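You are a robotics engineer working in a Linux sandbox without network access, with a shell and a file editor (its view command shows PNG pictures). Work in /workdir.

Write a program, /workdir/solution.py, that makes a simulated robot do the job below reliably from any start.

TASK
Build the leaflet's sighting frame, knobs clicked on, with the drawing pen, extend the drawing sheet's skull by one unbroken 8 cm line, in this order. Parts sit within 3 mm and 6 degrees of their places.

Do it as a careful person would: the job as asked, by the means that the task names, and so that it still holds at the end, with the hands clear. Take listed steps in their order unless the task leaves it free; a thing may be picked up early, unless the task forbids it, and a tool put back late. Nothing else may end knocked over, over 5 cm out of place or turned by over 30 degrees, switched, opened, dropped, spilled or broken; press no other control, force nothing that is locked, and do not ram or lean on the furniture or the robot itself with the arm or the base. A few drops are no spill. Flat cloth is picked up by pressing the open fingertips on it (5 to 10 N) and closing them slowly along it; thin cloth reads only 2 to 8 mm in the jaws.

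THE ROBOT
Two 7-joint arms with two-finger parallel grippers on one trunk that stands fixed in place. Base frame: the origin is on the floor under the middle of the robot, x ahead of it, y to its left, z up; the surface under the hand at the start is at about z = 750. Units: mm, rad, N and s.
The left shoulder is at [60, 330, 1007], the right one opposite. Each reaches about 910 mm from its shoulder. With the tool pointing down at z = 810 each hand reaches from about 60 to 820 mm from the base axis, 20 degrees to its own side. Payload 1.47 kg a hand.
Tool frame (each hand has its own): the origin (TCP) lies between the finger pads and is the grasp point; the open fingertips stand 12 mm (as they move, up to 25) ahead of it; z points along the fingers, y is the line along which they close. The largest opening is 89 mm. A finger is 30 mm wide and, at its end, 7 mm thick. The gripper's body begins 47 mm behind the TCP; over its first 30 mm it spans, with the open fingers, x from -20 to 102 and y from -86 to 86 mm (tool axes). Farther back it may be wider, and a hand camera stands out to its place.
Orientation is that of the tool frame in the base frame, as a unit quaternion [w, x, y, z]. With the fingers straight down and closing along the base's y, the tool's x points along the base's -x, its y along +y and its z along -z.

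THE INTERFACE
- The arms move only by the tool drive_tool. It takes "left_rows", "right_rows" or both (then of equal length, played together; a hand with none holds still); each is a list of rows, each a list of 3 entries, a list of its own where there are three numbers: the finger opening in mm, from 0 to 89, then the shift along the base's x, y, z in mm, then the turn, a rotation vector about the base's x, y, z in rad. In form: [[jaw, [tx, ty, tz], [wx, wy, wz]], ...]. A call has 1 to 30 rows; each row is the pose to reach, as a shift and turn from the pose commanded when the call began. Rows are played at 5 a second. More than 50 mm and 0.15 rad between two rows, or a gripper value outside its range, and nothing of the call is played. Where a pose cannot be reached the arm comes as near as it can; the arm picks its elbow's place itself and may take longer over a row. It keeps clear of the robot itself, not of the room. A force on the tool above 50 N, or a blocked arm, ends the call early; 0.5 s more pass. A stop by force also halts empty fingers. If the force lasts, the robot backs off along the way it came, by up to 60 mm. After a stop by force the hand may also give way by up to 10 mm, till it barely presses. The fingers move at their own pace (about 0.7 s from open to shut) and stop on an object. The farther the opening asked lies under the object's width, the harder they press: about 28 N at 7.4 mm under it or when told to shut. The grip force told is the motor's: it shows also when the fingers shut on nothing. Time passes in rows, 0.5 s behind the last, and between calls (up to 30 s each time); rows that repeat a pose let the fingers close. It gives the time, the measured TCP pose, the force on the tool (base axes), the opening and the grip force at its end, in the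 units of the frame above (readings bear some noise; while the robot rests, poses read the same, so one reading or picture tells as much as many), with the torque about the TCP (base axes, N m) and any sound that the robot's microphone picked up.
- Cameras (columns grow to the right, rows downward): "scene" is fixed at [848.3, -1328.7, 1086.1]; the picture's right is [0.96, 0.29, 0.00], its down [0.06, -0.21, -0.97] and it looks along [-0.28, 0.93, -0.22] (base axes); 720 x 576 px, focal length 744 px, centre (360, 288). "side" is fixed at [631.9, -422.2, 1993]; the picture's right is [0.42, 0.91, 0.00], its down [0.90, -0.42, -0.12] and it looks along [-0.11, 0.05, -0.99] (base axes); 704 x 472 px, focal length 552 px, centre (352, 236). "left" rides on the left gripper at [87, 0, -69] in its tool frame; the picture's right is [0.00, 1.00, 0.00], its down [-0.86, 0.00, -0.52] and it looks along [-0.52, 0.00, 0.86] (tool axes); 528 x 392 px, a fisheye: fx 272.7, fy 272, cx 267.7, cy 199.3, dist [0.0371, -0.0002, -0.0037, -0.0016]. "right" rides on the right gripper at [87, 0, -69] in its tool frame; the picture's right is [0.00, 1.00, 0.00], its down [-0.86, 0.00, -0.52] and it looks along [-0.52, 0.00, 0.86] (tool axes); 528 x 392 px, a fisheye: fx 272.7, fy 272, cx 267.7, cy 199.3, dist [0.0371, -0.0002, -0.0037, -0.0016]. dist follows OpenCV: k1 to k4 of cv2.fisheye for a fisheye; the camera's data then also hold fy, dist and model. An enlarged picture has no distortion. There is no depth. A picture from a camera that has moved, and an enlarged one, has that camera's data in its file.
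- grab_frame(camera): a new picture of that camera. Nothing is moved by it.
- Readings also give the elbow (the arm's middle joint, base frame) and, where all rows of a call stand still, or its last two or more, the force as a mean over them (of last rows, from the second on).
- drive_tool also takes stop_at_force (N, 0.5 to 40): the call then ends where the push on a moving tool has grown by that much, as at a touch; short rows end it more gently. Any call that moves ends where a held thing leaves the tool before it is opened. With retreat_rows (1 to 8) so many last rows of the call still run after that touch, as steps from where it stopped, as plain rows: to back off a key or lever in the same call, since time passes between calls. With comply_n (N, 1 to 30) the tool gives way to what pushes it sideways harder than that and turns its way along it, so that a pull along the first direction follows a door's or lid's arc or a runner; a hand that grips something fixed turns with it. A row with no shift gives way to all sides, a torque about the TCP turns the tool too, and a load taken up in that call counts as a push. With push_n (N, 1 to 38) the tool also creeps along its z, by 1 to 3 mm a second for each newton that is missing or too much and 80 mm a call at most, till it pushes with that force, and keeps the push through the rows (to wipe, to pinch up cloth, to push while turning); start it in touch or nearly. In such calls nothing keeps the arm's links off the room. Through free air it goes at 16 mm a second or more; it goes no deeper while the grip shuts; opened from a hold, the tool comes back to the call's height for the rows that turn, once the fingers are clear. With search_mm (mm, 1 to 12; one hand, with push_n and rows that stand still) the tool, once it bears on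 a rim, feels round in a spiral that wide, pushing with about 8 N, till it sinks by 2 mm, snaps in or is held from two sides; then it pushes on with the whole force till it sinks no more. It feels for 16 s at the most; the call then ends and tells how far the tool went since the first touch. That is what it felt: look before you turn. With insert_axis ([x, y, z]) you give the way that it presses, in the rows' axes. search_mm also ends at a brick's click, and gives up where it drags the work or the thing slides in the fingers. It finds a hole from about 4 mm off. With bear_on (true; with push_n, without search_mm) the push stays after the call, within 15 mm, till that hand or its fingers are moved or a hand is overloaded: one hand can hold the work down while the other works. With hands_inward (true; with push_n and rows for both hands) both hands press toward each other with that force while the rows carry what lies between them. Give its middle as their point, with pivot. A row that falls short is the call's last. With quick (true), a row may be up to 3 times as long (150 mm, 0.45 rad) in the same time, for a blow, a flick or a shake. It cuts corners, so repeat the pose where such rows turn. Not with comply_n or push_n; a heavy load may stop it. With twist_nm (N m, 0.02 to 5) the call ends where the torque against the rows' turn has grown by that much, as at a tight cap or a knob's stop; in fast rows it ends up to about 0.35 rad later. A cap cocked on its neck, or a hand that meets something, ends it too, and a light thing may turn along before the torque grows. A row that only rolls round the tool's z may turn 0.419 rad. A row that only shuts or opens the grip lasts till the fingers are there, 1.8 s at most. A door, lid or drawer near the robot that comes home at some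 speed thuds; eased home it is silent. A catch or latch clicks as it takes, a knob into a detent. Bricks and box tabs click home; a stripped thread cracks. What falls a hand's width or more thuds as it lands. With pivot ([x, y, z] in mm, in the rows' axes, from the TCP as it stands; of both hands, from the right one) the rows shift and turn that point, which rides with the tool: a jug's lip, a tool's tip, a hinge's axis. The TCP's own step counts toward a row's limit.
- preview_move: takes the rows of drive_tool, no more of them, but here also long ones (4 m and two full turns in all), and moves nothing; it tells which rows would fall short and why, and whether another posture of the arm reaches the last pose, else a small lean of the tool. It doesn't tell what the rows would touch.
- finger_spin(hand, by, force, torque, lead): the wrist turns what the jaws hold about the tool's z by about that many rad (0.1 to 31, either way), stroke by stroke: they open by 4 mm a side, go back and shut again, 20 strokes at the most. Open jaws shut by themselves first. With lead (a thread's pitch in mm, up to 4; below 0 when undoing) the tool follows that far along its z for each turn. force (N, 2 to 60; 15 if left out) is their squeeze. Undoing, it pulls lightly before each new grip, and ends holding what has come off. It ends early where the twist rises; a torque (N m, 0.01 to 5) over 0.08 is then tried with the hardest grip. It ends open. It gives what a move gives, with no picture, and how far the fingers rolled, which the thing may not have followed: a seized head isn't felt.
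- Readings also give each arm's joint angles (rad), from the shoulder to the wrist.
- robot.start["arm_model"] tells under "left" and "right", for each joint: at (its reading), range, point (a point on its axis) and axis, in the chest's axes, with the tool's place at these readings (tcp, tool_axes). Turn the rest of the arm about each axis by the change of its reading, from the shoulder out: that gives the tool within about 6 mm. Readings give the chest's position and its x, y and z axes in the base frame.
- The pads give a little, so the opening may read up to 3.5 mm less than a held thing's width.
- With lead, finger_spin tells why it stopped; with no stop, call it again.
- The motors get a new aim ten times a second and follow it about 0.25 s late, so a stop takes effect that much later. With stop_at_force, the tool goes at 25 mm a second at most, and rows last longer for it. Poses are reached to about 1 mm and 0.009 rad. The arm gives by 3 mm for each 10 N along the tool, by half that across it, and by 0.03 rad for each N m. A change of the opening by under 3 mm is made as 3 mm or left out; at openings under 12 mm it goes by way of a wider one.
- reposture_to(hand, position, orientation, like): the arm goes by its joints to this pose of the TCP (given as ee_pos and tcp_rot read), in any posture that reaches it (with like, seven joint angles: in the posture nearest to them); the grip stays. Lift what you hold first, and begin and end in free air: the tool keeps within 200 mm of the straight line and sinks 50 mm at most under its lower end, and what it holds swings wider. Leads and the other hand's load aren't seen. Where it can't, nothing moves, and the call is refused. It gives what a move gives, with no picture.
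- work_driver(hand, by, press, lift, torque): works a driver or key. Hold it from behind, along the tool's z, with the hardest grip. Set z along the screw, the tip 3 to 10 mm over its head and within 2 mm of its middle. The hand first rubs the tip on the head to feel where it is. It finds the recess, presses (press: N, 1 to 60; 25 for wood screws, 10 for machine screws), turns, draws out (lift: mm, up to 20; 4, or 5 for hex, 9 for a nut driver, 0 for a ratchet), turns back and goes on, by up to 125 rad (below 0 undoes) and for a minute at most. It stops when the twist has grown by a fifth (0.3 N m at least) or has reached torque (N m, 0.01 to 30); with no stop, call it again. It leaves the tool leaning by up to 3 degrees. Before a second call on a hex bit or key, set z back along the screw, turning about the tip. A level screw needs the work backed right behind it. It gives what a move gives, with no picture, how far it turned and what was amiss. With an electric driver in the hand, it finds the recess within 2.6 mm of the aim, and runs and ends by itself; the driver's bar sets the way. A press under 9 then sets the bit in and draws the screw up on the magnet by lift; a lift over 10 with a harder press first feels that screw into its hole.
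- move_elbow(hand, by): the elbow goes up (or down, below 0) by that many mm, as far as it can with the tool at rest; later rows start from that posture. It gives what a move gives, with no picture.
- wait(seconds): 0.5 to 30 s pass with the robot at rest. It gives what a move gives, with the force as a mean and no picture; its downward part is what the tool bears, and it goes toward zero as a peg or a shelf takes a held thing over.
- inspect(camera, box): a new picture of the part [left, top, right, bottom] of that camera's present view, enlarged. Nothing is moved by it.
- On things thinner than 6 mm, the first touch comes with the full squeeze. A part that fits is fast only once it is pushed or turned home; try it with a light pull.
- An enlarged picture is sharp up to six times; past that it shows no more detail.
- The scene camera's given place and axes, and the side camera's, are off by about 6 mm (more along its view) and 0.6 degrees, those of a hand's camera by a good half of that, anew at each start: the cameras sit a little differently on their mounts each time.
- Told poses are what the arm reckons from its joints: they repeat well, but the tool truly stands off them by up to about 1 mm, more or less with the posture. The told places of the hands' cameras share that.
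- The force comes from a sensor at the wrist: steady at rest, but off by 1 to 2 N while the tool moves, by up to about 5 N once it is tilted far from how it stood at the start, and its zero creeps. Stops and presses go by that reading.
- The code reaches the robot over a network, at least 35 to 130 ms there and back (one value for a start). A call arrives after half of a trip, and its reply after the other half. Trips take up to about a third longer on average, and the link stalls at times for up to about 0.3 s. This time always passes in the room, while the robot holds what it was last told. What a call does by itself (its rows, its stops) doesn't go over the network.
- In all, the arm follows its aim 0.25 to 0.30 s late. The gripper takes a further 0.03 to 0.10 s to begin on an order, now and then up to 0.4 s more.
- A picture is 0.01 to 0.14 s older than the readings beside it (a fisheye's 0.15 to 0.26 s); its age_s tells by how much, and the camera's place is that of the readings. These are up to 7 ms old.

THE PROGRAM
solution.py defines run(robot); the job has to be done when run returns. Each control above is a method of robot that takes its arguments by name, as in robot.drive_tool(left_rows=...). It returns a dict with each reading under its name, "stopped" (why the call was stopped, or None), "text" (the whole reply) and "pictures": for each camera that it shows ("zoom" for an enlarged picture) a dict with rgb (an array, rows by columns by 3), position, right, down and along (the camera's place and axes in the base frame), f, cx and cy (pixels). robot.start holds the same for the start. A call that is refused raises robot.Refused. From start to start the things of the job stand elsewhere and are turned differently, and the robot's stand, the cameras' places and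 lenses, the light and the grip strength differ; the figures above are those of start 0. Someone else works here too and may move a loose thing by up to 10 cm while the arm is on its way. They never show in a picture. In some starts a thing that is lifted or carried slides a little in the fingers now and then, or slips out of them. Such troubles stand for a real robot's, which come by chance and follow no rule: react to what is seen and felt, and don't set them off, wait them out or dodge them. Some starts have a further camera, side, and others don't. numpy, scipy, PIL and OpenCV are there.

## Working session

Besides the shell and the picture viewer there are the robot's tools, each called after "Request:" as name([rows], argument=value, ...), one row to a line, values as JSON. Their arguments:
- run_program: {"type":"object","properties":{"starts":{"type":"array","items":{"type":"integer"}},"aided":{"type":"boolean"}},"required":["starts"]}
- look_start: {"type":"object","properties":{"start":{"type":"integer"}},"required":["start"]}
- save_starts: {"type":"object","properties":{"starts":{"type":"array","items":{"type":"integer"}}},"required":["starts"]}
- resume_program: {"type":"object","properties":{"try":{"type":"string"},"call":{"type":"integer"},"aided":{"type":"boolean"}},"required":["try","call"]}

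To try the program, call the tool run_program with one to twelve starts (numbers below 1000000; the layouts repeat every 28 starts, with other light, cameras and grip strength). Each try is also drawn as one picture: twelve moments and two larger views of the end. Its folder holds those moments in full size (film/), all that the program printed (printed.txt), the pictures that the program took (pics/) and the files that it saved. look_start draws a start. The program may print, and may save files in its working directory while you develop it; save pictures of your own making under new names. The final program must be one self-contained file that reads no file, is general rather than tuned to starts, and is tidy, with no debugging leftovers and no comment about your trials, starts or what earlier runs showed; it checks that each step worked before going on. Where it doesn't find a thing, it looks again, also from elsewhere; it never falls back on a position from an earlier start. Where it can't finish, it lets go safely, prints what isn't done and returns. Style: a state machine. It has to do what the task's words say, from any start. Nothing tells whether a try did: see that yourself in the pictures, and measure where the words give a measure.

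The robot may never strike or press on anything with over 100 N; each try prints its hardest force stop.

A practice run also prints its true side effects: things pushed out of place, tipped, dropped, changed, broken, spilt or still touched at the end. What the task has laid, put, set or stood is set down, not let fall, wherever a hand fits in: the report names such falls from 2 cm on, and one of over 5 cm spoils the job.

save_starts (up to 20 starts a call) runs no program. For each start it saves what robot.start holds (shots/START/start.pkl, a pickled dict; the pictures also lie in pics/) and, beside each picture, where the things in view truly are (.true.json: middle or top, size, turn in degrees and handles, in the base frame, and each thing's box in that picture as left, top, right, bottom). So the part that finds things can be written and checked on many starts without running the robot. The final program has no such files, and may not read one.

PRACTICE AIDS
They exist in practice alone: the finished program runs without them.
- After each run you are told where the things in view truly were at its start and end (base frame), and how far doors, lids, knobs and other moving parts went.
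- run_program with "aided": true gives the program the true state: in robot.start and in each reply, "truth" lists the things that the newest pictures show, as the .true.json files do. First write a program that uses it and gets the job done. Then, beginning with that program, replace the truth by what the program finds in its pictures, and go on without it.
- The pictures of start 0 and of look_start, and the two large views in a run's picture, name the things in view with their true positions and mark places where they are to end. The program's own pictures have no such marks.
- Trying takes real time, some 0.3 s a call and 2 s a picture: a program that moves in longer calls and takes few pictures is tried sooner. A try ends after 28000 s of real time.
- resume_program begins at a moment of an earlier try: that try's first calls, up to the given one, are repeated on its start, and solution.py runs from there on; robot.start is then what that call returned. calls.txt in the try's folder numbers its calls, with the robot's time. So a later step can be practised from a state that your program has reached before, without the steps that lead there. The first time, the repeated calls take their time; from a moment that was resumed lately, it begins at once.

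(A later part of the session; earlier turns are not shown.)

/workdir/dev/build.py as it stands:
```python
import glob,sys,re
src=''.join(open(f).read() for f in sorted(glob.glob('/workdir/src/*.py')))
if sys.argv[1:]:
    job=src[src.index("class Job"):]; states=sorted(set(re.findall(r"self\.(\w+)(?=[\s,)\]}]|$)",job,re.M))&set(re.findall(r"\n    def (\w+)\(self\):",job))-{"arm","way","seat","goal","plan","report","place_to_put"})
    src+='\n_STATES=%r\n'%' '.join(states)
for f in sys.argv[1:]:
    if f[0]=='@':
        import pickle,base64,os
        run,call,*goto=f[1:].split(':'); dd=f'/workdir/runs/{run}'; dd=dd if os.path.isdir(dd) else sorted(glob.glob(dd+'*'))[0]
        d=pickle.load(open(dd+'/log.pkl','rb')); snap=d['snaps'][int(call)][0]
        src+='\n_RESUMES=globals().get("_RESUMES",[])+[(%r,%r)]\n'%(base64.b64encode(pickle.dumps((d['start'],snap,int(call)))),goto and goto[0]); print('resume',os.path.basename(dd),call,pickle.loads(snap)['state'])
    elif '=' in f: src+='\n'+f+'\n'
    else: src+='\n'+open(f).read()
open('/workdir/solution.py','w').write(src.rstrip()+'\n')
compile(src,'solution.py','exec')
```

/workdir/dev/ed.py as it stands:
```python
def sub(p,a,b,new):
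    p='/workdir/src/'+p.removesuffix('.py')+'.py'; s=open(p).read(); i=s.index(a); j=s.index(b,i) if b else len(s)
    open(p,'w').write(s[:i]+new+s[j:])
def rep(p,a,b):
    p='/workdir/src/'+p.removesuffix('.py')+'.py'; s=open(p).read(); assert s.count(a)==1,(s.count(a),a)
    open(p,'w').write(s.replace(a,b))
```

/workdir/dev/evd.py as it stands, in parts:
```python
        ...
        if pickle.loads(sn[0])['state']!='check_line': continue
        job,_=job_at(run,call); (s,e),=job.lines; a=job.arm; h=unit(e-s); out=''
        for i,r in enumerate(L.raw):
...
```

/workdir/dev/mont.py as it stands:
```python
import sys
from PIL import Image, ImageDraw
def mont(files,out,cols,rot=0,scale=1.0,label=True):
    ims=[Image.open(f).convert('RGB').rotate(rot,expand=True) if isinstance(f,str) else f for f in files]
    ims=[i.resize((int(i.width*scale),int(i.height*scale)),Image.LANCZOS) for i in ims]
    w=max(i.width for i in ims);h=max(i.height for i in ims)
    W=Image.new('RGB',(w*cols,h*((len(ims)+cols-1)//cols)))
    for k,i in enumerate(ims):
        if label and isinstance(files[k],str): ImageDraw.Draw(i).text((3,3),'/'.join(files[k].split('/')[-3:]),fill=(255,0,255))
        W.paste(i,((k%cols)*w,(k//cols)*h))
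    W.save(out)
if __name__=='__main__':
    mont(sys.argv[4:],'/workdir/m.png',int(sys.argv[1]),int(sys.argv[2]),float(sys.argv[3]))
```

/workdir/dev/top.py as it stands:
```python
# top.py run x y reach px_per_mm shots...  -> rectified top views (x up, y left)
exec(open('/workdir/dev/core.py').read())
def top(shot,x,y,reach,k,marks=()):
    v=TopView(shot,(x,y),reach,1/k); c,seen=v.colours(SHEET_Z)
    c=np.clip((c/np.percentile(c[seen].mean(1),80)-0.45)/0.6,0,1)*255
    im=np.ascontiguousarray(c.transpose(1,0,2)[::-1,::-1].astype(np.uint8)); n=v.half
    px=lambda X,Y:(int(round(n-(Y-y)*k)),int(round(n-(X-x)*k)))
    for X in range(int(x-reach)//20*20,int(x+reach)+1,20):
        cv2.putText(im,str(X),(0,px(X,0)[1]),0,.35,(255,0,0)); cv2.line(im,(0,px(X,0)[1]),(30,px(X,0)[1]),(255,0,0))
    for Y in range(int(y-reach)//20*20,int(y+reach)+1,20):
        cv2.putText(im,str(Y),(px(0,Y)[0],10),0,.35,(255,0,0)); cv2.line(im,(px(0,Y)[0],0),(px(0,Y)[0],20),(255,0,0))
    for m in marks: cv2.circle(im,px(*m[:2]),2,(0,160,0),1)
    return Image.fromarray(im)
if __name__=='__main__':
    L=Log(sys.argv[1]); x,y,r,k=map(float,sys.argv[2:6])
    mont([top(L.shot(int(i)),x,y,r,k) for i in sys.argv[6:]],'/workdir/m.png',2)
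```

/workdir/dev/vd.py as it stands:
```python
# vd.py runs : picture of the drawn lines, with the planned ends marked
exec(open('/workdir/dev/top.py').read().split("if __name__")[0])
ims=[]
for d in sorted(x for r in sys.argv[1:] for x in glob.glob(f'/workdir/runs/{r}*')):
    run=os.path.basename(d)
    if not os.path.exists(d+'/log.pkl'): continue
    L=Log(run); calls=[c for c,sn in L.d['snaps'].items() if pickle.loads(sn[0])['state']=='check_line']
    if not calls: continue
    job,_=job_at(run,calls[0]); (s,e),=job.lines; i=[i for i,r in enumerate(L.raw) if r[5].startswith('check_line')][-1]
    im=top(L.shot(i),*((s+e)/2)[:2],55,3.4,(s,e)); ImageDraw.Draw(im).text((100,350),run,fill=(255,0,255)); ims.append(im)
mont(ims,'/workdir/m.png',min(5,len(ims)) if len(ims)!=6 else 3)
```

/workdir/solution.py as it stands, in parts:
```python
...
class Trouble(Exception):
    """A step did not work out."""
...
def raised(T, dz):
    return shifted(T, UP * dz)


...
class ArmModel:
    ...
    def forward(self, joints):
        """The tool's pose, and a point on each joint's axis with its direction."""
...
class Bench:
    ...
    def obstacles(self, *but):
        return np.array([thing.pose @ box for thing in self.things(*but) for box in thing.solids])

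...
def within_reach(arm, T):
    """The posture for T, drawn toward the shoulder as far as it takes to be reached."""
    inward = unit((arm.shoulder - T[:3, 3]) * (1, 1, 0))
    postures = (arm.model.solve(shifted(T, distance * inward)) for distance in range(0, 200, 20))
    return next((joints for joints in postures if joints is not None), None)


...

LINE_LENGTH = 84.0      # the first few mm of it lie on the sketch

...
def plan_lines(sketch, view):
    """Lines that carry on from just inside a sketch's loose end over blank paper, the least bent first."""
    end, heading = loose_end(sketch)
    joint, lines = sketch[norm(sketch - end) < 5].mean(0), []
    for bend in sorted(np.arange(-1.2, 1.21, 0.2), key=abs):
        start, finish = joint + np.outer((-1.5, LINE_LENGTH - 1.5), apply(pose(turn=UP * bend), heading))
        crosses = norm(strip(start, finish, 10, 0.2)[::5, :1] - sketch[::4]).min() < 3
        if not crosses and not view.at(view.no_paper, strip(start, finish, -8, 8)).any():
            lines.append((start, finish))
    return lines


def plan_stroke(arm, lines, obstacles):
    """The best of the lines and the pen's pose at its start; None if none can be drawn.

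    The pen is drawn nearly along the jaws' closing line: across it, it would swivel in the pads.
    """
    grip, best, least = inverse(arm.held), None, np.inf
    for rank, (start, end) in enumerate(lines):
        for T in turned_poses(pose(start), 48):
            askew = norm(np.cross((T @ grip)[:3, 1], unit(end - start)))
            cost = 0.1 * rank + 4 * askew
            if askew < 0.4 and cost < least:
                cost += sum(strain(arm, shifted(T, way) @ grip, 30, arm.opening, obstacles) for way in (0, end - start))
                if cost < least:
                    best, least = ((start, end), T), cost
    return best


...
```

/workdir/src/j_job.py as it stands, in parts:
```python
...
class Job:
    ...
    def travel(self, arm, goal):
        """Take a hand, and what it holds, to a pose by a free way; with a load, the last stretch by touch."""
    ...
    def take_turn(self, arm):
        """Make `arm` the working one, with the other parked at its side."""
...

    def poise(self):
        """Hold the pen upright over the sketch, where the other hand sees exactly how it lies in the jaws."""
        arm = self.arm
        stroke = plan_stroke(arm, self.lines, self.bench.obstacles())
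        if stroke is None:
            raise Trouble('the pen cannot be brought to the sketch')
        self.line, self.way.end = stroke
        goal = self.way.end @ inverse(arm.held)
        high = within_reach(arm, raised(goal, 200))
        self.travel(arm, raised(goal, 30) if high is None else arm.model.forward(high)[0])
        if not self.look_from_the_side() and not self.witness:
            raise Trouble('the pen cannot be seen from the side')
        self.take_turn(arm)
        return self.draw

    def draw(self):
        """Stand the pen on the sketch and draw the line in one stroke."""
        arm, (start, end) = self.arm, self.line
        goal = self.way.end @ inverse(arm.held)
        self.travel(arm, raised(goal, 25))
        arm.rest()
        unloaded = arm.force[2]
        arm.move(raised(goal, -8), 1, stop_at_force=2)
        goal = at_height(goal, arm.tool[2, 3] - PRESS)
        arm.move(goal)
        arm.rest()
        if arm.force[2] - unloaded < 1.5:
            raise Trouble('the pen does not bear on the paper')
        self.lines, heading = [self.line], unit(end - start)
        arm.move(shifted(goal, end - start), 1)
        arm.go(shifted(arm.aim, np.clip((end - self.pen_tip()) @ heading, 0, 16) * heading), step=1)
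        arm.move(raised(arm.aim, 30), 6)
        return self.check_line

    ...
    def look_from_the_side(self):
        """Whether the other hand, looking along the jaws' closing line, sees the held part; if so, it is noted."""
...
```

```bash
cd /workdir && export OMP_NUM_THREADS=1 OPENBLAS_NUM_THREADS=1 && ls -la runs/037_start*/log.pkl runs/036*/log.pkl; sed -i 's/(s,e),=job.lines/s,e=job.line/' dev/evd.py dev/vd.py; rm -f m.png; python dev/evd.py 037; python dev/vd.py 037; cat dev/pb; dev/pb 037_start55 80 100 '.' 200 | grep -v 'fit#' | head -40
```

```text
-rw-r--r-- 1 agent agent 25847780 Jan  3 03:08 runs/036_start48/log.pkl
-rw-r--r-- 1 agent agent 25450874 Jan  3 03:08 runs/036_start49/log.pkl
-rw-r--r-- 1 agent agent 34940548 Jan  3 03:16 runs/036_start50/log.pkl
-rw-r--r-- 1 agent agent 33761959 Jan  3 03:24 runs/036_start51/log.pkl
-rw-r--r-- 1 agent agent 25951885 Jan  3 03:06 runs/036_start52/log.pkl
-rw-r--r-- 1 agent agent 30266704 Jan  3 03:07 runs/036_start53/log.pkl
-rw-r--r-- 1 agent agent 30755917 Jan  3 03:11 runs/036_start55/log.pkl
-rw-r--r-- 1 agent agent 30151144 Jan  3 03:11 runs/036_start56/log.pkl
-rw-r--r-- 1 agent agent 27210830 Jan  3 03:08 runs/036_start57/log.pkl
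-rw-r--r-- 1 agent agent 28492101 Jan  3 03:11 runs/036_start59/log.pkl
-rw-r--r-- 1 agent agent  5771364 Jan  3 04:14 runs/037_start49/log.pkl
-rw-r--r-- 1 agent agent  5959327 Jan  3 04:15 runs/037_start50/log.pkl
-rw-r--r-- 1 agent agent  6234827 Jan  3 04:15 runs/037_start52/log.pkl
-rw-r--r-- 1 agent agent  6126334 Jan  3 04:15 runs/037_start54/log.pkl
-rw-r--r-- 1 agent agent 16331300 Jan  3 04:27 runs/037_start55/log.pkl
-rw-r--r-- 1 agent agent  6633369 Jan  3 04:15 runs/037_start56/log.pkl
037_start49 right askew -0.03  | short -1.2 aside -0.0 darkest at 2.0 -0.1 parts 2
037_start50 left askew 0.03  | short -3.6 aside -1.7 darkest at 5.5 -1.4 parts 1
037_start52 left askew -0.13  | short -1.3 aside 0.9 darkest at 2.1 1.8 parts 1
037_start54 left askew -0.04  | short -1.2 aside 0.1 darkest at 0.8 0.4 parts 1
037_start55 left askew 0.38  | short -1.7 aside 0.1 darkest at 1.9 -0.7 parts 2
037_start56 right askew -0.31  | short -1.3 aside -0.6 darkest at 1.6 -0.8 parts 1
#!/bin/bash
# pb run from to : brief log between two call numbers (states, guesses, ways, troubles, stops)
/workdir/dev/pl $1 | awk -v a=$2 -v b=$3 '{ if (match($0,/@[0-9]+$/)) n=substr($0,RSTART+1)+0; if (n>=a && n<=b) print }' | grep -E "${4:-guess#|way |!!|\*\*|held moved|Setback|cannot|== (search|drag|present|take_over|lay|press|give_up)}" | grep -v Setback | cut -c1-${5:-150}
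 == draw drawing pen @92
 !! TROUBLE the left arm was stopped on its way
 == recover drawing pen @96
 97 t185 drive l n12 j0 [0.0 0.0 112.7] -> [728.7 -59.6 906.1] F[0.2 -0.4 -1.1] w11.6 g28 
 == examine drawing pen @97
 examined#26 s=0.75 v=1.9 tone=0.71 moved=[2.9 -0.3 -1.7] swing=-0.3 at=[395.9 66.2 1084.9] tilt=40.0 1s true [400.0, 66.0, 1079.0] tilt 40
```

```bash
cd /workdir && cat dev/core.py | head -120
```

```text
import glob
_src=''.join(open(f).read() for f in sorted(glob.glob('/workdir/src/*.py')))
open('/workdir/dev/_built.py','w').write(_src)
exec(compile(_src,'/workdir/dev/_built.py','exec'))
np.set_printoptions(precision=3,suppress=True,linewidth=170)
from PIL import Image
def overlay(shot,items,gamma=0.7,scale=1,others=()):
    im=(255*(shot.rgb/255)**gamma).astype(np.uint8)
    im=cv2.resize(im,None,fx=scale,fy=scale,interpolation=cv2.INTER_CUBIC)
    for T,shape,col in items:
        P,_,_=shape.edges(apply(inverse(T),shot.eye)); P=apply(T,P)
        if not shape.on_hand: P=P[shot.sees(P,others)]
        for u,v in (shot.project(P)+.5)*scale-.5:
            if abs(u)<5000 and abs(v)<5000: cv2.circle(im,(int(u*16),int(v*16)),16,col,-1,cv2.LINE_AA,4)
    return Image.fromarray(im)
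import pickle,sys,os,json
sys.path.insert(0,'/workdir/dev'); sys.path.insert(0,'/workdir')
from mont import mont
def load(s,run='012'):
    log,T=pickle.load(open(f'/workdir/runs/{run}_start{s}/log.pkl','rb'))
    return [(tag,Shot(p,c,t,o)) for tag,p,c,t,o in log],T
def tp(T,n): return [flat(*t['centre'],np.radians(t['yaw'] or 0)) for k,t in sorted(T.items()) if t['name']==n]
H={'grooved post':82,'bottom rail':10,'top rail':5,'grid pane':52,'peep sight':24,'post knob':10,'sight rod':36.5,'sight sleeve':20,'frame base':11,'frame board':14}
def rundir(r):
    return sorted(glob.glob(f'/workdir/runs/{r}*'))[0] if not os.path.isdir(f'/workdir/runs/{r}') else f'/workdir/runs/{r}'
class Log:
    def __init__(s,r):
        d=pickle.load(open(rundir(r)+'/log.pkl','rb')); s.fits=d['fits']; s.raw=d['shots']; s.truth=d['truth']; s.d=d
        b=Bench(); s.shape={t.name:t.shape for t in (*[v for v in vars(b).values() if isinstance(v,Thing)],*b.parts)}; s.shape['?']=pane_top_shape()
    def shot(s,i):
        p,c,t,o=s.raw[i][:4]; return Shot({**p,'rgb':cv2.imdecode(p['rgb'],1)},c,t,o)
    def refit(s,i,shape=None,prior=None):
        f=s.fits[i]
        return fit_shape([(s.shot(k),shape or s.shape[f['name']]) for k in f['shots']],f['guess'],f['prior'] if prior is None else prior,f['frame'],[(T,s.shape[n]) for T,n in f['others'] if n in s.shape])
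    def view(s,i,scale=1.2,gamma=.7):
        f=s.fits[i]; out=[]
        for k in f['shots']:
            im=overlay(s.shot(k),[(f['pose'],s.shape[f['name']],(0,255,0))],gamma,scale,[(T,s.shape[n]) for T,n in f['others'] if n in s.shape])
            ImageDraw.Draw(im).text((3,3),f"{i} {f['name']} {f['support']:.2f} {f['state']}",fill=(255,0,255)); out.append(im)
        return out
from PIL import ImageDraw
def job_at(run,call):
    """offline Job restored from a snapshot"""
    L=Log(run); g=globals()
    txt=open('/workdir/dev/m_debug.py').read()
    exec(txt[txt.index('def _things(job)'):txt.index('import re as _re')],g)
    class R: start=_blank(L.d['start']); Refused=KeyError
    job=Job(R); keep=Job.calibrate; _restore(job,pickle.loads(L.d['snaps'][call][0])); Job.calibrate=keep
    return job,L
def why(arm,T,opening,bench,*but):
    q=arm.model.solve(T); out=['posture',None if q is None else q.round(2)]
    sol=list(T@hand_solids(opening)) if q is None else arm.model.solids(q,opening)
    for t in bench.things(*but):
        g=[gaps(b,[t.pose@x for x in t.solids]).min() for b in sol]
        if min(g)<15: out.append((t.name,int(np.argmin(g)),round(min(g),1)))
    return out
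def plan_way(b,p,arms): return Planner(b,p,p.pose,arms).way()
def halved(s,k=2):
    p=dict(s.picture); p['rgb']=cv2.resize(np.asarray(p['rgb']),None,fx=1/k,fy=1/k,interpolation=cv2.INTER_AREA)
    for a in('f','cx','cy','fy'):
        if a in p: p[a]=p[a]/k
    return Shot(p,s.camera,s.tool,s.opening)
```

View /workdir/m.png

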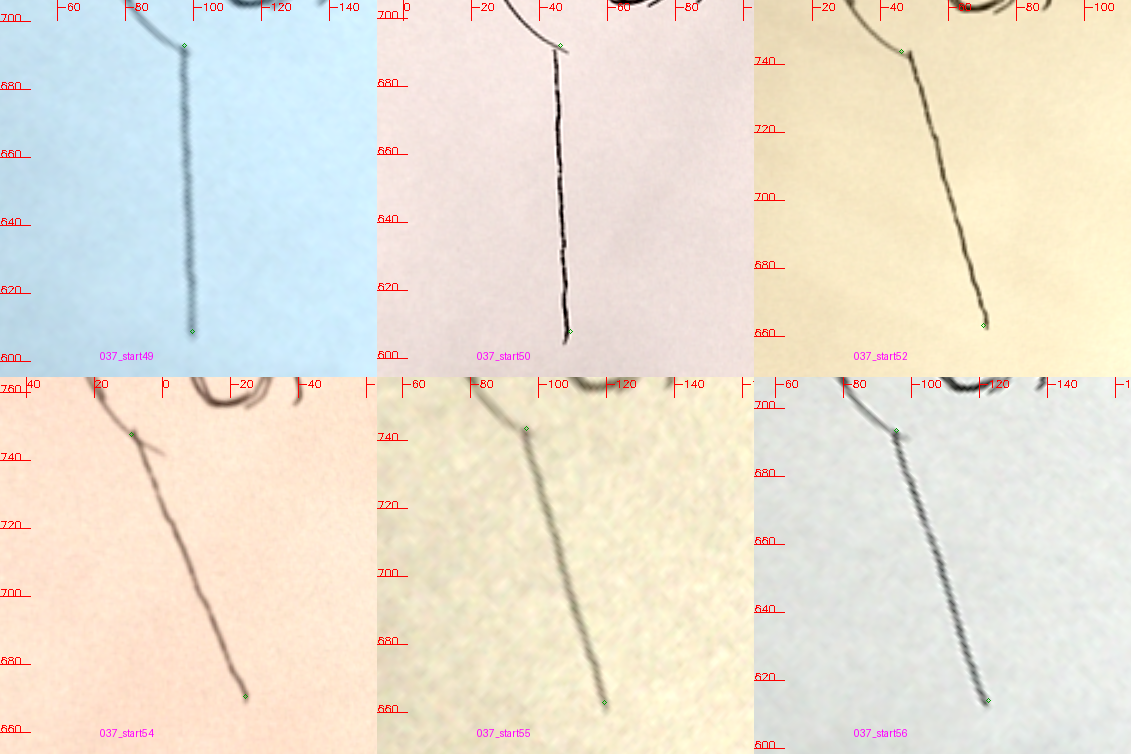

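```bash
cd /workdir && grep -v 'fit#' runs/037_start55/trace.txt | sed -n '/poise drawing pen/,/== examine/p' | head -30 | cut -c1-260; sed -n 90,98p runs/037_start55/calls.txt | cut -c1-300
```

```text
  == poise drawing pen @66
      examined#25 s=0.65 v=1.9 tone=0.62 moved=[0.5 -1.7 -0.1] swing=-0.4 at=[726.4 -88.8 1023.1] tilt=0.5 1s true [727.0, -88.0, 1014.0] tilt 1
  == draw drawing pen @92
  !! TROUBLE the left arm was stopped on its way
Setback: the left arm was stopped on its way
  == recover drawing pen @96
    97 t185 drive l n12 j0 [0.0 0.0 112.7]  -> [728.7 -59.6 906.1] F[0.2 -0.4 -1.1] w11.6 g28  
  == examine drawing pen @97
  == poise drawing pen @129
      examined#65 s=0.67 v=1.9 tone=0.66 moved=[0.3 -1.6 1.8] swing=0.3 at=[743.4 -98.2 1024.9] tilt=0.5 1s true [743.0, -98.0, 1016.0] tilt 0
  == draw drawing pen @153
  !! TROUBLE the left arm was stopped on its way
Setback: the left arm was stopped on its way
  == recover drawing pen @160
    161 t310 drive l n8 j0 [0.0 0.0 75.2]  -> [598.2 -30.1 934.6] F[-0.2 0.0 0.0] w11.2 g28  
  == examine drawing pen @161
  == poise drawing pen @196
      posture differs [0.25 -0.05 0.25 2.07 -0.93 0.50 -2.58] [0.50 -0.05 0.00 2.07 -0.95 0.50 -2.57]
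      examined#105 s=0.67 v=1.9 tone=0.63 moved=[0.4 -2.0 2.4] swing=0.6 at=[744.1 -98.3 1024.6] tilt=0.5 1s true [743.0, -98.0, 1016.0] tilt 0
  == draw drawing pen @221
  !! TROUBLE there is no free way for the left arm
Setback: there is no free way for the left arm
  == recover drawing pen @221
    222 t439 drive l n6 j0 [0.0 0.0 60.0]  -> [735.2 -71.3 1066.1] F[-0.4 -0.2 -1.0] w11.2 g28  
  == examine drawing pen @222
  == poise drawing pen @316
      examined#187 s=0.82 v=1.3 tone=0.64 moved=[0.6 -1.8 2.5] swing=0.6 at=[744.1 -98.3 1026.1] tilt=0.6 2s true [744.0, -97.0, 1017.0] tilt 1
  == draw drawing pen @345
    349 t697 wait l {'seconds': 0.5} -> [728.3 -77.4 865.6] F[-1.0 -0.1 -0.6] w11.6 g28  
    350 t703 drive l n30 j0 [0.0 0.0 -33.0] {'stop_at_force': 2} -> [728.3 -77.0 841.2] F[-1.0 -0.2 0.0] w11.6 g28 stopped in row 26 (left hand): FORCE 
90 174.2 s drive_tool
91 176.6 s drive_tool
92 177.7 s reposture_to
93 179.2 s drive_tool
94 180.2 s reposture_to
95 181.8 s drive_tool
96 183.8 s drive_tool
97 185.1 s drive_tool
98 186.6 s drive_tool
```

```bash
cd /workdir && export OMP_NUM_THREADS=1 OPENBLAS_NUM_THREADS=1 && cat > /tmp/t.py <<'''EOF'''
exec(open('/workdir/dev/core.py').read())
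for c in (92,96,97,153,160,221):
    job,L=job_at('037_start55',c); a=job.arm
    print(c,a.side,a.tool[:3,3],'q',a.joints,{k:v for k,v in a.reply.items() if 'reach' in k or 'lim' in k}, job.arms[1].tool[:3,3],job.parked)
    g=job.way.end@inverse(a.held)
    print('   goal',g[:3,3],'z',g[:3,2],[a.model.solve(raised(g,d)) for d in (25,200)])
    if c in (92,153,221):
        try:
            r=find_route(a,raised(g,25),np.array([*job.bench.obstacles(),*job.arms[1].solids()])); print('   route',r,[a.model.forward(q)[0][:3,3] for q in r])
        except Exception as e: print(e)
print(a.model.limits.T)
EOF
python /tmp/t.py
```

```text
92 left [ 719.5  -62.9 1044.2] q [ 0.386  0.792  0.033  0.895  0.581  1.068 -1.087] {} [ 149.6 -700.3 1149.6] True
   goal [745.73  -69.766 844.21 ] z [-0.055 -0.64  -0.767] [None, None]
   route (array([ 0.401,  0.789,  0.   ,  0.901,  0.61 ,  1.069, -1.102]), array([ 0.349,  1.011,  0.   ,  0.84 ,  0.732,  1.188, -1.554])) [array([ 719.817,  -62.212, 1044.256]), array([711.031, -49.552, 909.177])]
96 left [728.7 -59.7 887.3] q [ 0.326  1.309  0.105  0.379  0.59   1.304 -1.429] {'left hand out of reach, approached as far as the arm can': 'row 2 (row 2: the arm is stretched; short by 9.0 mm and 0.0 rad)'} [ 149.6 -700.3 1149.6] True
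   goal [745.73  -69.766 844.21 ] z [-0.055 -0.64  -0.767] [None, None]
97 left [728.7 -59.6 906.1] q [ 0.3    1.271  0.223  0.408  0.473  1.295 -1.395] {'left hand out of reach, approached as far as the arm can': 'row 3 (row 3: the arm is stretched; short by 9.0 mm and 0.0 rad)'} [ 149.6 -700.3 1149.6] True
   goal [745.73  -69.766 844.21 ] z [-0.055 -0.64  -0.767] [None, None]
153 left [ 736.   -71.6 1047. ] q [ 0.415  0.944 -0.052  0.635  0.637  1.164 -1.058] {} [ 149.8 -700.2 1150.1] True
   goal [ 735.519 -122.821  845.659] z [ 0.192  0.611 -0.768] [None, None]
   route (array([ 0.397,  0.94 ,  0.   ,  0.642,  0.592,  1.154, -1.045]), array([ 0.821,  0.975,  0.   ,  0.772, -0.6  ,  1.748,  2.088])) [array([ 735.853,  -71.333, 1047.   ]), array([585.905, -22.514, 930.625])]
160 left [599.  -30.7 924.8] q [ 0.873  1.203 -0.253  0.403 -0.4    1.845  1.96 ] {'left hand out of reach, approached as far as the arm can': 'row 1 (row 1: the arm is stretched; short by 10.0 mm and 0.0 rad)'} [ 149.8 -700.2 1150.1] True
   goal [ 735.519 -122.821  845.659] z [ 0.192  0.611 -0.768] [None, None]
221 left [ 736.9  -71.7 1046. ] q [ 0.391  0.956  0.017  0.618  0.572  1.161 -1.037] {} [ 150.2 -700.4 1149.5] True
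   goal [ 748.233 -123.548  844.981] z [-0.105  0.629 -0.771] [None, None]
there is no free way for the left arm
[[-3.054 -2.025 -3.054 -0.052 -3.054 -1.658 -3.054]
 [ 3.054  2.059  3.054  3.159  3.054  3.107  3.054]]
```

```bash
cd /workdir && cat src/e_search.py
```

```text
# ---------------------------------------------------------------------------- coarse search

class TopView:
    """A picture laid out on level planes round a point of the table."""

    def __init__(self, shot, centre, reach, cell):
        self.shot, self.cell = shot, cell
        self.half = int(reach / cell) + 1
        steps = np.arange(-self.half, self.half + 1) * cell
        self.grid = np.stack(np.meshgrid(centre[0] + steps, centre[1] + steps), -1)

    def colours(self, z):
        """The colours on the plane at height z, and where it is in view."""
        points = np.dstack([self.grid, np.full(self.grid.shape[:2], z)])
        pixels = self.shot.project(points)
        return self.shot.sample(pixels), self.shot.sees_pixels(pixels)


class OutlineSearch(TopView):
    """Slides a thing's outline, and its colour if it has one, over a picture, up to `reach` from a point."""

    DIRECTIONS = 12

    def __init__(self, shot, thing, centre, reach, cell):
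        super().__init__(shot, centre, reach + 1.3 * max(norm(thing.shape.points)) + 8 * cell, cell)
        self.thing, self.centre, self.steps = thing, centre, int(reach / cell)
        self.core = thing.lattice((-0.45, 0.45)) if thing.colour else np.zeros((0, 3))
        self.planes = {}

    def plane(self, z):
        """For each direction, how clearly the colour changes that way and not across it; last, its likeness."""
        if z not in self.planes:
            colours, seen = self.colours(z)
            logs = cv2.GaussianBlur(np.log(colours + 10), (0, 0), 1.2)
            dx, dy = (np.gradient(logs, axis=k) for k in (1, 0))
            xx, xy, yy = (dx * dx).sum(2), (dx * dy).sum(2), (dy * dy).sum(2)
            change = np.array([np.sqrt(np.abs(x * x * xx + 2 * x * y * xy + y * y * yy))
                               for x, y, _ in circle(2 * self.DIRECTIONS)[:self.DIRECTIONS].tolist()])
            change = np.maximum(change - np.roll(change, self.DIRECTIONS // 2, axis=0), 0)
            layers = [*change / (change + 0.05), likeness(colours, self.thing.colour or STEEL)]
            self.planes[z] = np.where(seen, layers, np.float32(0.2))
        return self.planes[z]

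    def scores(self, T, rows, columns):
        """How well the picture shows the thing when its pose T is shifted by these many cells."""
        eye = self.shot.eye - self.cell * np.array([columns.mean(), rows.mean(), 0])
        points, along, _ = self.thing.shape.edges(apply(inverse(T), eye))
        pick = slice(None, None, max(1, len(points) // 60))
        across = np.cross(along[pick] @ T[:3, :3].T, apply(T, points[pick]) - eye)
        layers = np.rint(np.arctan2(across[:, 1], across[:, 0]) / np.pi * self.DIRECTIONS).astype(int)
        layers = [*layers % self.DIRECTIONS, *[-1] * len(self.core)]
        points = apply(T, np.vstack([points[pick], self.core]))
        ray, levels = points - eye, np.round(points[:, 2] / 4) * 4
        spots = points + ray * ((levels - points[:, 2]) / ray[:, 2])[:, None]
        firsts = np.rint((spots - self.centre)[:, :2] / self.cell).astype(int) + self.half + (columns[0], rows[0])
        cuts = [self.plane(z)[k, j:j + len(rows), i:i + len(columns)] for z, k, (i, j) in zip(levels, layers, firsts)]
        outline, core = cuts[:len(across)], cuts[len(across):]
        match = sum(outline, np.zeros((len(rows), len(columns)))) / max(1, len(outline))
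        return match * (np.sqrt(sum(core) / len(core)) if core else 1)

    def best(self, rest, yaws, count, tiles=1):
        """The best poses, with their scores, for a shape that rests as in `rest` on the centre's level.

        A tall shape looks different across the picture and needs more than one tile.
        """
        poses = [flat(*self.centre, yaw) @ rest for yaw in yaws]
        bands = np.array_split(np.arange(-self.steps, self.steps + 1), tiles)
        scores = np.array([np.block([[self.scores(T, rows, columns) for columns in bands] for rows in bands])
                           for T in poses])
        top = scores.max(0)
        peaks = np.argwhere(top == cv2.dilate(top, np.ones((9, 9))))
        return [(top[j, i], shifted(poses[scores[:, j, i].argmax()], [*(np.array([i, j]) - self.steps) * self.cell, 0]))
                for j, i in peaks[np.argsort(-top[tuple(peaks.T)])[:count]]]


def search_colour(shot, tint, size, around, reach, count=4):
    """Points near `around`, at its height, where a spot under `size` wide stands out in a tint.

    `tint` weighs the logarithms of red, green and blue.
    """
    view = TopView(shot, around, reach, 1.5)
    colours, seen = view.colours(around[2])
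    spot = cv2.GaussianBlur(np.log(colours + 10) @ np.float32(tint), (0, 0), 2.5)
    r = int(size / 2 / view.cell)
    spot = seen * (spot - cv2.dilate(spot, cv2.circle(np.zeros((2 * r + 1,) * 2, np.uint8), (r, r), r, 1)))
    peaks = np.argwhere((spot == cv2.dilate(spot, np.ones((r, r)))) & (spot > 0.18))
    peaks = peaks[np.argsort(-spot[tuple(peaks.T)])[:count]]
    return [np.r_[view.grid[j, i], around[2]] for j, i in peaks]


class InkView(TopView):
    """A top view of the drawing sheet: where there is paper, and how dark the lines on it are."""

    def __init__(self, shot, centre, reach, others):
        super().__init__(shot, centre, reach, 0.4)
        colours, seen = self.colours(SHEET_Z)
        coarse = np.dstack([self.grid, np.full(seen.shape, SHEET_Z)])[::4, ::4]
        free = cv2.resize(shot.sees(coarse, others).astype(np.uint8), seen.shape, interpolation=cv2.INTER_NEAREST)
        seen = cv2.erode(free & seen, disc(15), borderValue=0) > 0
        blank = cv2.medianBlur(colours.astype(np.uint8), 31).astype(np.float32)
        grey = blank.mean(2)
        white = (blank[..., 0] < 1.4 * blank[..., 2]) & (grey > 0.5 * np.percentile(grey, 95))
        self.paper = seen & (cv2.erode(white.astype(np.uint8), disc(15)) > 0)
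        self.no_paper = seen & ~self.paper
        self.ink = self.paper * (1 - cv2.GaussianBlur(colours.mean(2), (0, 0), 1.0) / np.maximum(grey, 1))

    def at(self, image, points):
        """The values of one of the view's images at points of the sheet; 0 outside the view."""
        cells = ((points[..., :2] - self.grid[0, 0]) / self.cell).astype(np.float32)
        return cv2.remap(image.astype(np.float32), cells, None, cv2.INTER_LINEAR)

    @cached_property
    def sketch(self):
        """The points of the largest drawing in view."""
        grain = np.median(np.abs(self.ink[self.paper])) if self.paper.any() else 0
        labels = cv2.connectedComponents((self.ink > max(0.03, 6 * grain)).astype(np.uint8))[1]
        lines = ((np.bincount(labels.ravel()) > 25)[labels] & (labels > 0)).astype(np.uint8)
        labels = cv2.connectedComponents(cv2.dilate(lines, disc(28)))[1] * lines
        sizes = np.bincount(labels[labels > 0], minlength=2)
        points = self.grid[labels == max(1, sizes.argmax())]
        return np.column_stack([points, np.full(len(points), SHEET_Z)])

    def shows_all(self):
        """Whether there is a sketch with paper in view all round it, so that none of it can be hidden."""
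        return len(self.sketch) > 1500 and self.at(self.paper, self.sketch[::10, None] + 5 * circle(8)).min() > 0.5

    def follow(self, start, end):
        """How far toward `end` the ink runs from `start` without a gap; None if too much is hidden."""
        if self.at(self.paper, strip(start, end, 0, 6)).min() < 0.5:
            return None
        ink = self.ink > 0.1
        labels = cv2.connectedComponents(cv2.dilate(ink.astype(np.uint8), disc(1)))[1] * ink
        points = self.grid[ink & np.isin(labels, labels[norm(self.grid - start[:2]) < 7])]
        return max((np.r_[point, SHEET_Z] for point in points), key=lambda point: point @ (end - start), default=start)


def strip(start, end, spare, half_width):
    """A grid of points along a line, row by row across it, but for `spare` mm at either end."""
    along = unit(end - start)
    middle = start + np.arange(spare, norm(end - start) - spare, 0.3)[:, None] * along
    return middle[:, None] + np.arange(-half_width, half_width, 0.2)[:, None] * np.cross(UP, along)


def loose_end(sketch):
    """The point where a stroke of a sketch ends in the open, and its heading there."""
    def openness(point):
        near = (sketch - point)[norm(sketch - point) < 18, :2]
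        return norm(near.mean(0)) - 3 * np.sqrt(eigvalsh(np.cov(near.T, bias=True))[0])

    end = max(sketch[::2], key=openness)
    return end, unit(end - sketch[norm(sketch - end) < 12].mean(0))


def disc(radius):
    return cv2.getStructuringElement(cv2.MORPH_ELLIPSE, (2 * radius + 1,) * 2)
```

```bash
cd /workdir && cat src/d_parts.py | sed -n 1,227p | cut -c1-170
```

```text
# ---------------------------------------------------------------------------- the kit
# Each thing's frame has its origin in the middle of its underside.

TABLE_Z, TABLE_FRONT = 750.0, 270.0      # the front edge is no farther out than this
SHEET_Z = TABLE_Z + 0.3
POST_X, POST_Y, ROD_Y = 80.0, 48.0, -52.0
BEECH, BRASS, RED, STEEL = (190, 147, 100), (145, 106, 34), (165, 56, 45), (66, 63, 62)
GLASS, GREEN = (90, 88, 82), (50, 58, 47)


def plate_shape(half_x, half_y, height):
    return Shape().box((-half_x, -half_y, 0), (half_x, half_y, height), spacing=4)


def base_shape():
    shape = plate_shape(99.8, 74.8, 22)
    corners = 9.4 * np.array([(1, 1, 0), (-1, 1, 0), (-1, -1, 0), (1, -1, 0)])
    for x in (-POST_X, POST_X):
        middle = np.array([x, POST_Y, 22])
        for a, b in zip(corners, np.roll(corners, 1, axis=0)):
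            shape.line(middle + a, middle + b, [UP], dark=-unit(a + b), spacing=1.2)
    return shape.hole((0, ROD_Y, 22), 5.3)


def leaflet_shape():
    shape = Shape()
    for x in (-210, 210):
        shape.line((x, -96, 2), (x, 96, 2), spacing=5).line((x, -96, 2), (x, 38, 265), spacing=5)
    for z in range(30, 260, 30):
        shape.block((-208, 0.51 * z - 95, z - 30), (208, 97 - 0.23 * z, z))
    return shape.line((-210, -96, 2), (210, -96, 2), spacing=8).line((-210, 38, 265), (210, 38, 265), spacing=8)


def post_shape():
    """Two flanges with a groove between them on either side, flared at the top, and a pin."""
    shape = Shape().box((-9, -9, 0), (9, 9, 142.4), axes=(2,), spacing=4)
    for sx, sy in ((1, 1), (1, -1), (-1, 1), (-1, -1)):
        front, side = (sx, 0, 0), (0, sy, 0)
        for a, b, faces, spacing in (((9, 9, 0), (9, 2.4, 0), [front], 0.7), ((9, 9, 0), (0, 9, 0), [side], 0.9),
                                     ((9, 2.4, 0), (9, 2.4, 130), [front], 8),
                                     ((9, 9, 142.4), (0, 9, 142.4), [UP], 1.2),
                                     ((9, 3.8, 142.4), (0, 3.8, 142.4), [UP], 1.2),
                                     ((9, 9, 142.4), (9, 3.8, 142.4), [UP], 1)):
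            shape.line(np.multiply(a, (sx, sy, 1)), np.multiply(b, (sx, sy, 1)), faces, spacing=spacing)
    return shape.turned((4, 143), (4, 159.8), (2.2, 163.7), (0, 163.7))


def bottom_rail_shape():
    shape = Shape().box((-69.7, -6.9, 0.3), (69.7, 6.9, 19.2), spacing=3)
    return shape.box((-75, -2, 1.3), (-70, 2, 18.7), spacing=1).box((70, -2, 1.3), (75, 2, 18.7), spacing=1)


def pane_shape():
    """A clear plate with a grid of dark bars in it."""
    shape = Shape().box((-74.7, -2, 0), (74.7, 2, 104), spacing=6)
    shape.boxes = []
    for x in np.arange(-65, 66, 26):
        shape.dark_bar((x - 0.5, -2.1, 0), (x + 0.5, 2.1, 104), 2, 8)
        shape.dark_bar((x - 0.5, -2.1, 103.9), (x + 0.5, 2.1, 104), 1, 0.8)
    for z in np.arange(13, 92, 26):
        shape.dark_bar((-70, -2.1, z - 0.5), (70, 2.1, z + 0.5), 0, 8)
    return shape


def pane_top_shape():
    """What is clear to see of the pane edge on: its top, with the ends of the bars."""
    shape = Shape().box((-74.6, -2, 102.9), (74.6, 2, 103), axes=(0, 1), spacing=4)
    for x in np.arange(-65, 66, 26):
        shape.dark_bar((x - 0.5, -2.1, 103.9), (x + 0.5, 2.1, 104), 1, 0.6)
    return shape


def top_rail_shape():
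    shape = Shape().box((-94.8, -9.9, 0), (94.8, 9.9, 10), spacing=3)
    return shape.hole((-POST_X, 0, 10), 4.75).hole((POST_X, 0, 10), 4.75)


def knob_shape():
    shape = Shape(vivid=True).hole((0, 0, 0), 4.4, -UP)
    return shape.turned((0, 0), (7, 0), (7, 3), (9.5, 7), (10, 12), (8.5, 17), (4, 20), (0, 20))


def rod_shape():
    return Shape().turned((0, 0), (3.6, 0), (5, 1.6), (5, 71.4), (3.6, 73), (0, 73))


def sleeve_shape():
    shape = Shape().turned((0, 0), (8.9, 0), (8.9, 39.3), (8.2, 40), (0, 40))
    return shape.hole((0, 0, 40), 5.9).hole((0, 0, 0), 5.9, -UP)


def peep_shape():
    shape = Shape().turned((0, 0), (8.95, 0), (8.95, 19), (6.3, 21.5)).hole((0, 0, 0), 5.7, -UP)
    out = circle(60)[:, [0, 2, 1]]
    out = out[out[:, 2] > -0.8]
    for side in (-1, 1):
        shape._mark((0, 2 * side, 34) + 14.5 * out, np.cross((0, 1, 0), out), [(0, side, 0), out])
        shape.hole((0, 2 * side, 34), 4.4, np.array([0, side, 0]))
    return shape.block((-10, -2, 22), (10, 2, 44)).block((-14, -2, 28), (14, 2, 38))


def pen_shape():
    """The pen as if it stood on its tip, with the cap on its back end."""
    return Shape().turned((0, 0), (0.4, 0), (2.1, 5.5), (3.8, 13.5), (5.1, 31.5), (5.8, 60), (5.95, 102),
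                          (6.4, 102.2), (6.55, 144.5), (5, 146.5), (0, 146.5))


@dataclass(eq=False)
class Thing:
    name: str
    shape: Shape
    solids: list
    pose: np.ndarray = None
    colour: tuple = None

    def lattice(self, steps):
        """Points in each of its solids, at these shares of their half edges."""
        return np.concatenate([apply(box, list(product(steps, repeat=3))) for box in self.solids])


@dataclass(eq=False)
class Part(Thing):
    width: float = 0.0              # between the jaws while it stands
    grips: list = ()                # tool poses in its frame while it stands, the best first
    turns: int = 2                  # in how many turns about z it looks the same
    flips: bool = False             # whether it looks the same upside down
    rests: list = ()                # how it is turned when it lies on a level top
    leans: list = ()                # and when it stands or is propped up
    rights: float = 0.0             # from how many degrees of tilt it rights itself
    holds: list = ()                # where on its long axis it can be taken while it lies
    slot: tuple = ()                # where it comes on the board
    seat: tuple = ()                # where it goes on the base
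    entry: float = 0.0              # how far over its seat it first meets the frame
    mates: list = ()                # the parts that guide it there
    fall: float = 0.0               # how far over its seat the hand has to let go
    peek: float = 0.0               # how far to its side the hand goes to see it
    edge_on: Shape = None           # what is seen of it from right above, if less than its shape
    tint: tuple = None              # for parts that may stand beside the board
    last_seen: np.ndarray = None    # where to look first while its pose is unknown
    done: bool = False

    @property
    def height(self):
        return max(box[2, 3] + box[2, 2] for box in self.solids)

    @property
    def middle(self):
        return UP * self.height / 2

    @property
    def size(self):
        """How far it reaches from its middle."""
        return max(norm(np.abs(box[:3, 3] - self.middle) + np.diag(box)[:3]) for box in self.solids)


ROUND = 16
STANDING = np.eye(4)


def tipped(tilts, spin=0.0):
    """A part spun about its z axis, then tipped over by each of the tilts, in degrees."""
    return [pose(turn=(0, np.radians(tilt), 0)) @ pose(turn=UP * np.radians(spin)) for tilt in tilts]


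def rolled(rolls, slope=0.0):
    """A part rolled about its x axis by each of the angles, with that axis sloping; in degrees."""
    return [pose(turn=(0, np.radians(slope), 0)) @ pose(turn=(np.radians(roll), 0, 0)) for roll in rolls]


def grips_at(z, yaws=(0.0,), pitches=(0.0, 0.25, -0.25, 0.45), x=0.0):
    return [hand_down((x, 0, z), yaw, pitch) for pitch in pitches for yaw in yaws]


def knob_grips():
    """The bulb sits just behind the fingertips; in tight places, near a corner of the pads."""
    ways = ((0, 0, 8), (0, 8, 8), (0, -8, 8), (0.3, -8, 6.3), (-0.3, 8, 6.3), (0.55, -10, 6.3), (-0.55, 10, 6.3))
    return [hand_down((0, 0, 11), 0.0, pitch) @ pose((-aside, 0, behind - fingertip(20)))
            for pitch, aside, behind in ways]


def kit():
    """The frame's parts in the leaflet's order."""
    posts = [Part('post', post_shape(), [upright(9, 9, 142), upright(4, 4, 164)], colour=BEECH, width=18,
                  grips=grips_at(125, (0.0, np.pi / 2)), rests=[*tipped((90,)), *tipped((90,), 90)],
                  leans=[*tipped((0, 20, 50, 78, 102, 130, 160)), *tipped((78, 102), 90)],
                  holds=[(0, 0, z) for z in (100, 70, 130, 40)], slot=(x, 80, 4), seat=(side * POST_X, POST_Y, 4),
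                  entry=18) for x, side in ((130, -1), (55, 1))]
    rail = dict(colour=BEECH, flips=True, rests=rolled((90, 0)), mates=posts,
                leans=[*rolled((45,)), *(T for slope in (12, 35, 60) for T in rolled((0, 90), slope))])
    bottom_rail = Part('bottom rail', bottom_rail_shape(), [upright(75, 7, 19.5)], width=14,
                       grips=[hand_down((-42, 0, 36), 0.0, 0.27)], holds=[(x, 0, 10) for x in (0, 25, -25, 50, -50)],
                       slot=(-90, -55, 18), seat=(0, POST_Y, 22), entry=146, fall=10, **rail)
    pane = Part('grid pane', pane_shape(), [upright(75, 2, 104)], colour=GLASS, width=4, grips=grips_at(102, x=15),
                flips=True, leans=[*rolled((90, 76, 58, 38, 18, 0)), *rolled((90, 0), 12), *rolled((0,), 90)],
                holds=[(15, 0, 92), (50, 0, 92), (-50, 0, 92), (63, 0, 52), (-63, 0, 52)], slot=(-85, 80, 4),
                seat=(0, POST_Y, 42), entry=126, mates=posts, peek=50, edge_on=pane_top_shape())
    top_rail = Part('top rail', top_rail_shape(), [upright(95, 10, 10)], width=20,
                    grips=[*grips_at(24), hand_down((0, 0, 26.5))], holds=[(x, 0, 5) for x in (0, 25, -25, 55, -55)],
                    slot=(-80, 10, 25), seat=(0, POST_Y, 146), entry=22, **rail)
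    knobs = [Part('knob', knob_shape(), [upright(10, 10, 20)], colour=BRASS, width=20, grips=knob_grips(), turns=ROUND,
                  rests=tipped((84,)), leans=tipped((0, 107, 146, 180)), rights=18, holds=[(0, 0, 11)], slot=(x, -60, 18),
                  seat=(post.seat[0], POST_Y, 156), entry=12, mates=[post], tint=(-0.7, 1.7, -1.0))
             for x, post in zip((80, 140), posts)]
    rod = Part('sight rod', rod_shape(), [upright(5, 5, 73)], colour=BRASS, width=10, grips=grips_at(70), turns=ROUND,
               flips=True, rests=tipped((90,)), leans=tipped((0, 20, 45, 70)), holds=[(0, 0, z) for z in (52, 36, 66)],
               slot=(70, 15, 4), seat=(0, ROD_Y, 4), entry=18)
    sleeve = Part('sight sleeve', sleeve_shape(), [upright(9, 9, 40)], colour=RED, width=18, grips=grips_at(42),
                  turns=ROUND, flips=True, rests=tipped((90,)), leans=tipped((0, 30, 60)),
                  holds=[(0, 0, z) for z in (28, 20, 36)], slot=(135, 15, 18), seat=(0, ROD_Y, 22), entry=55,
                  mates=[rod], tint=(1.0, -1.7, 0.7))
    peep = Part('peep sight', peep_shape(), [upright(9, 9, 20), solid((-15, -2, 21), (15, 2, 48))], colour=STEEL,
                width=4, grips=grips_at(50, pitches=(0.0, -0.25, 0.25, 0.45)), rests=tipped((102,), 90), leans=[*tipped((0, 70, 135), 90), *tipped((80,))],
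                holds=[(0, 0, 8), (0, 0, 2)], slot=(20, -75, 18), seat=(0, ROD_Y, 62), entry=15, mates=[rod])
    return [*posts, bottom_rail, pane, top_rail, *knobs, rod, sleeve, peep]


def drawing_pen():
    return Part('drawing pen', pen_shape(), [upright(6, 6, 146)], colour=GREEN, turns=ROUND, rests=tipped((90,)),
                leans=tipped((78, 102)), holds=[(0, 0, 84)])


def board_solids():
    """The board, with the pegs and supports that its parts come on."""
    pegs = [flat(x, y, 18) @ upright(4, 4, 11) for x, y in ((80, -60), (140, -60), (135, 15), (20, -75))]
    return [upright(180, 115, 18), *pegs, *(flat(x, 10, 18) @ upright(4, 18, 7) for x in (-125, -35))]
```

```bash
cd /workdir && cat dev/ed.py && cat > /tmp/e.py <<'EOF'
exec(open('/workdir/dev/ed.py').read())
sub('j_job',"    def poise(self):","        self.travel(arm, raised(goal, 25))",'''    def pen_down(self):
        """Choose the line that suits the hold; gives the tool's pose with the pen standing at its start."""
        stroke = plan_stroke(self.arm, self.lines, self.bench.obstacles())
        if stroke is None:
            raise Trouble('the pen cannot be brought to the sketch')
        self.line, goal = stroke
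        return goal

    def poise(self):
        """Hold the pen upright over the sketch, where the other hand sees exactly how it lies in the jaws."""
        arm, goal = self.arm, self.pen_down()
        high = within_reach(arm, raised(goal, 200))
        self.travel(arm, raised(goal, 30) if high is None else arm.model.forward(high)[0])
        if not self.look_from_the_side() and not self.witness:
            raise Trouble('the pen cannot be seen from the side')
        self.take_turn(arm)
        return self.draw

    def draw(self):
        """Stand the pen on the sketch and draw the line in one stroke."""
        arm, goal = self.arm, self.pen_down()
        start, end = self.line
''')
rep('h_plan',"best, least = ((start, end), T), cost","best, least = ((start, end), T @ grip), cost")
rep('h_plan',"The best of the lines and the pen's pose at its start","The best of the lines and the tool's pose at its start")
rep('h_plan',"LINE_LENGTH = 84.0 ","LINE_LENGTH = 85.0 ")
rep('h_plan',"(-1.5, LINE_LENGTH - 1.5)","(-3, LINE_LENGTH - 3)")
EOF
python /tmp/e.py && sed -n '/def pen_down/,/def pen_tip/p' src/j_job.py | sed -n 15,30p; grep -n "way.end" src/j_job.py; python dev/build.py; wc solution.py
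```

```text
def sub(p,a,b,new):
    p='/workdir/src/'+p.removesuffix('.py')+'.py'; s=open(p).read(); i=s.index(a); j=s.index(b,i) if b else len(s)
    open(p,'w').write(s[:i]+new+s[j:])
def rep(p,a,b):
    p='/workdir/src/'+p.removesuffix('.py')+'.py'; s=open(p).read(); assert s.count(a)==1,(s.count(a),a)
    open(p,'w').write(s.replace(a,b))
            raise Trouble('the pen cannot be seen from the side')
        self.take_turn(arm)
        return self.draw

    def draw(self):
        """Stand the pen on the sketch and draw the line in one stroke."""
        arm, goal = self.arm, self.pen_down()
        start, end = self.line
        self.travel(arm, raised(goal, 25))
        arm.rest()
        unloaded = arm.force[2]
        arm.move(raised(goal, -8), 1, stop_at_force=2)
        goal = at_height(goal, arm.tool[2, 3] - PRESS)
        arm.move(goal)
        arm.rest()
        if arm.force[2] - unloaded < 1.5:
299:        arm, part, end = self.arm, self.part, self.way.end
317:        touch, stroke = part.pose @ way.grip, (way.end - way.starts[0])[:3, 3]
333:        self.travel(arm, self.way.end @ inverse(arm.held))
335:        arm.move(self.way.end @ inverse(arm.held))
356:        return min(turned_poses(seat, self.part.turns), key=lambda T: norm(turn_between(T, self.way.end)))
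  2340  14140 113856 solution.py
```

```bash
cd /workdir && python dev/build.py dev/m_debug.py && dev/pq 036_start55 138 150 170 | grep -v '== ' | head -30; echo; dev/pq 036_start56 134 146 170 | grep -v '== ' | head -30
```

```text
 141 t208 drive r n6 j0 [0.0 0.0 -27.0] {sf: 5} -> [448.1 -286.5 942.7] F[0.1 -0.1 -0.7] w20.0 g28 STOP 3 (right) FORCE 
 142 t227 drive r n2 j0 [0.0 0.0 0.0] {'push_n': 8, 'search_mm': 3, 'insert_axis': [0, 0, -1]} -> [450.3 -285.7 929.8] F[-1.1 -0.9 7.5] w20.0 g28 {'the right tool went si
 144 t229 drive r n3 j0 [0.0 0.0 -13.7] {sf: 5} -> [447.3 -286.3 930.0] F[0.8 -1.7 0.6] w20.0 g28 STOP 3 (right) FORCE 
 145 t246 drive r n2 j0 [0.0 0.0 0.0] {'push_n': 8, 'search_mm': 3, 'insert_axis': [0, 0, -1]} -> [447.4 -289.5 929.8] F[0.4 -0.2 7.5] w20.0 g28 {'the right tool went sin
 147 t248 drive r n3 j0 [0.0 0.0 -13.7] {sf: 5} -> [447.0 -286.7 929.9] F[0.5 -0.7 0.3] w20.0 g28 STOP 3 (right) FORCE 
 !! TROUBLE the top rail stops 10 mm short of its seat
 examined#39 s=0.71 v=1.7 tone=0.71 moved=[1.5 0.1 0.9] swing=6.9 at=[400.7 -66.5 1102.3] tilt=8.1 1s true [401.0, -66.0, 1103.0] tilt 8
 fit#40 top rail s=0.81/0.9 d=[0.4 -0.1 -1.8] r=[0 4 1] at=[399.5 -66.6 1099.1]

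 137 t217 drive l n27 j0 [0.0 0.0 -131.0] {sf: 5} -> [376.1 -239.4 902.8] F[0.7 -0.2 0.5] w3.7 g26 STOP 27 (left) FORCE 
 138 t234 drive l n2 j0 [0.0 0.0 0.0] {'push_n': 8, 'search_mm': 3, 'insert_axis': [0, 0, -1]} -> [376.5 -241.1 900.5] F[4.9 0.8 6.5] w4.1 g26 {'the left tool went since 
 140 t236 drive l n3 j0 [0.0 0.0 -10.3] {sf: 5} -> [372.9 -239.3 901.1] F[0.9 -0.5 0.7] w3.7 g26 STOP 3 (left) FORCE 
 141 t253 drive l n2 j0 [0.0 0.0 0.0] {'push_n': 8, 'search_mm': 3, 'insert_axis': [0, 0, -1]} -> [372.6 -238.3 900.3] F[3.3 -0.8 5.2] w4.1 g25 {'the left tool went since
 143 t255 drive l n3 j0 [0.0 0.0 -10.1] {sf: 5} -> [372.3 -239.2 900.4] F[1.6 -1.0 0.2] w3.7 g26 STOP 3 (left) FORCE 
 !! TROUBLE the grid pane stops 6 mm short of its seat
 examined#35 s=0.75 v=1.7 tone=0.74 moved=[1.8 0.0 -4.6] swing=-0.1 at=[398.9 65.8 1062.6] tilt=14.1 2s true [399.0, 66.0, 1061.0] tilt 14
 fit#36 ? s=0.71/0.6 d=[0.3 -0.2 1.4] r=[0 4 -1] at=[410.9 65.5 1010.8]
```

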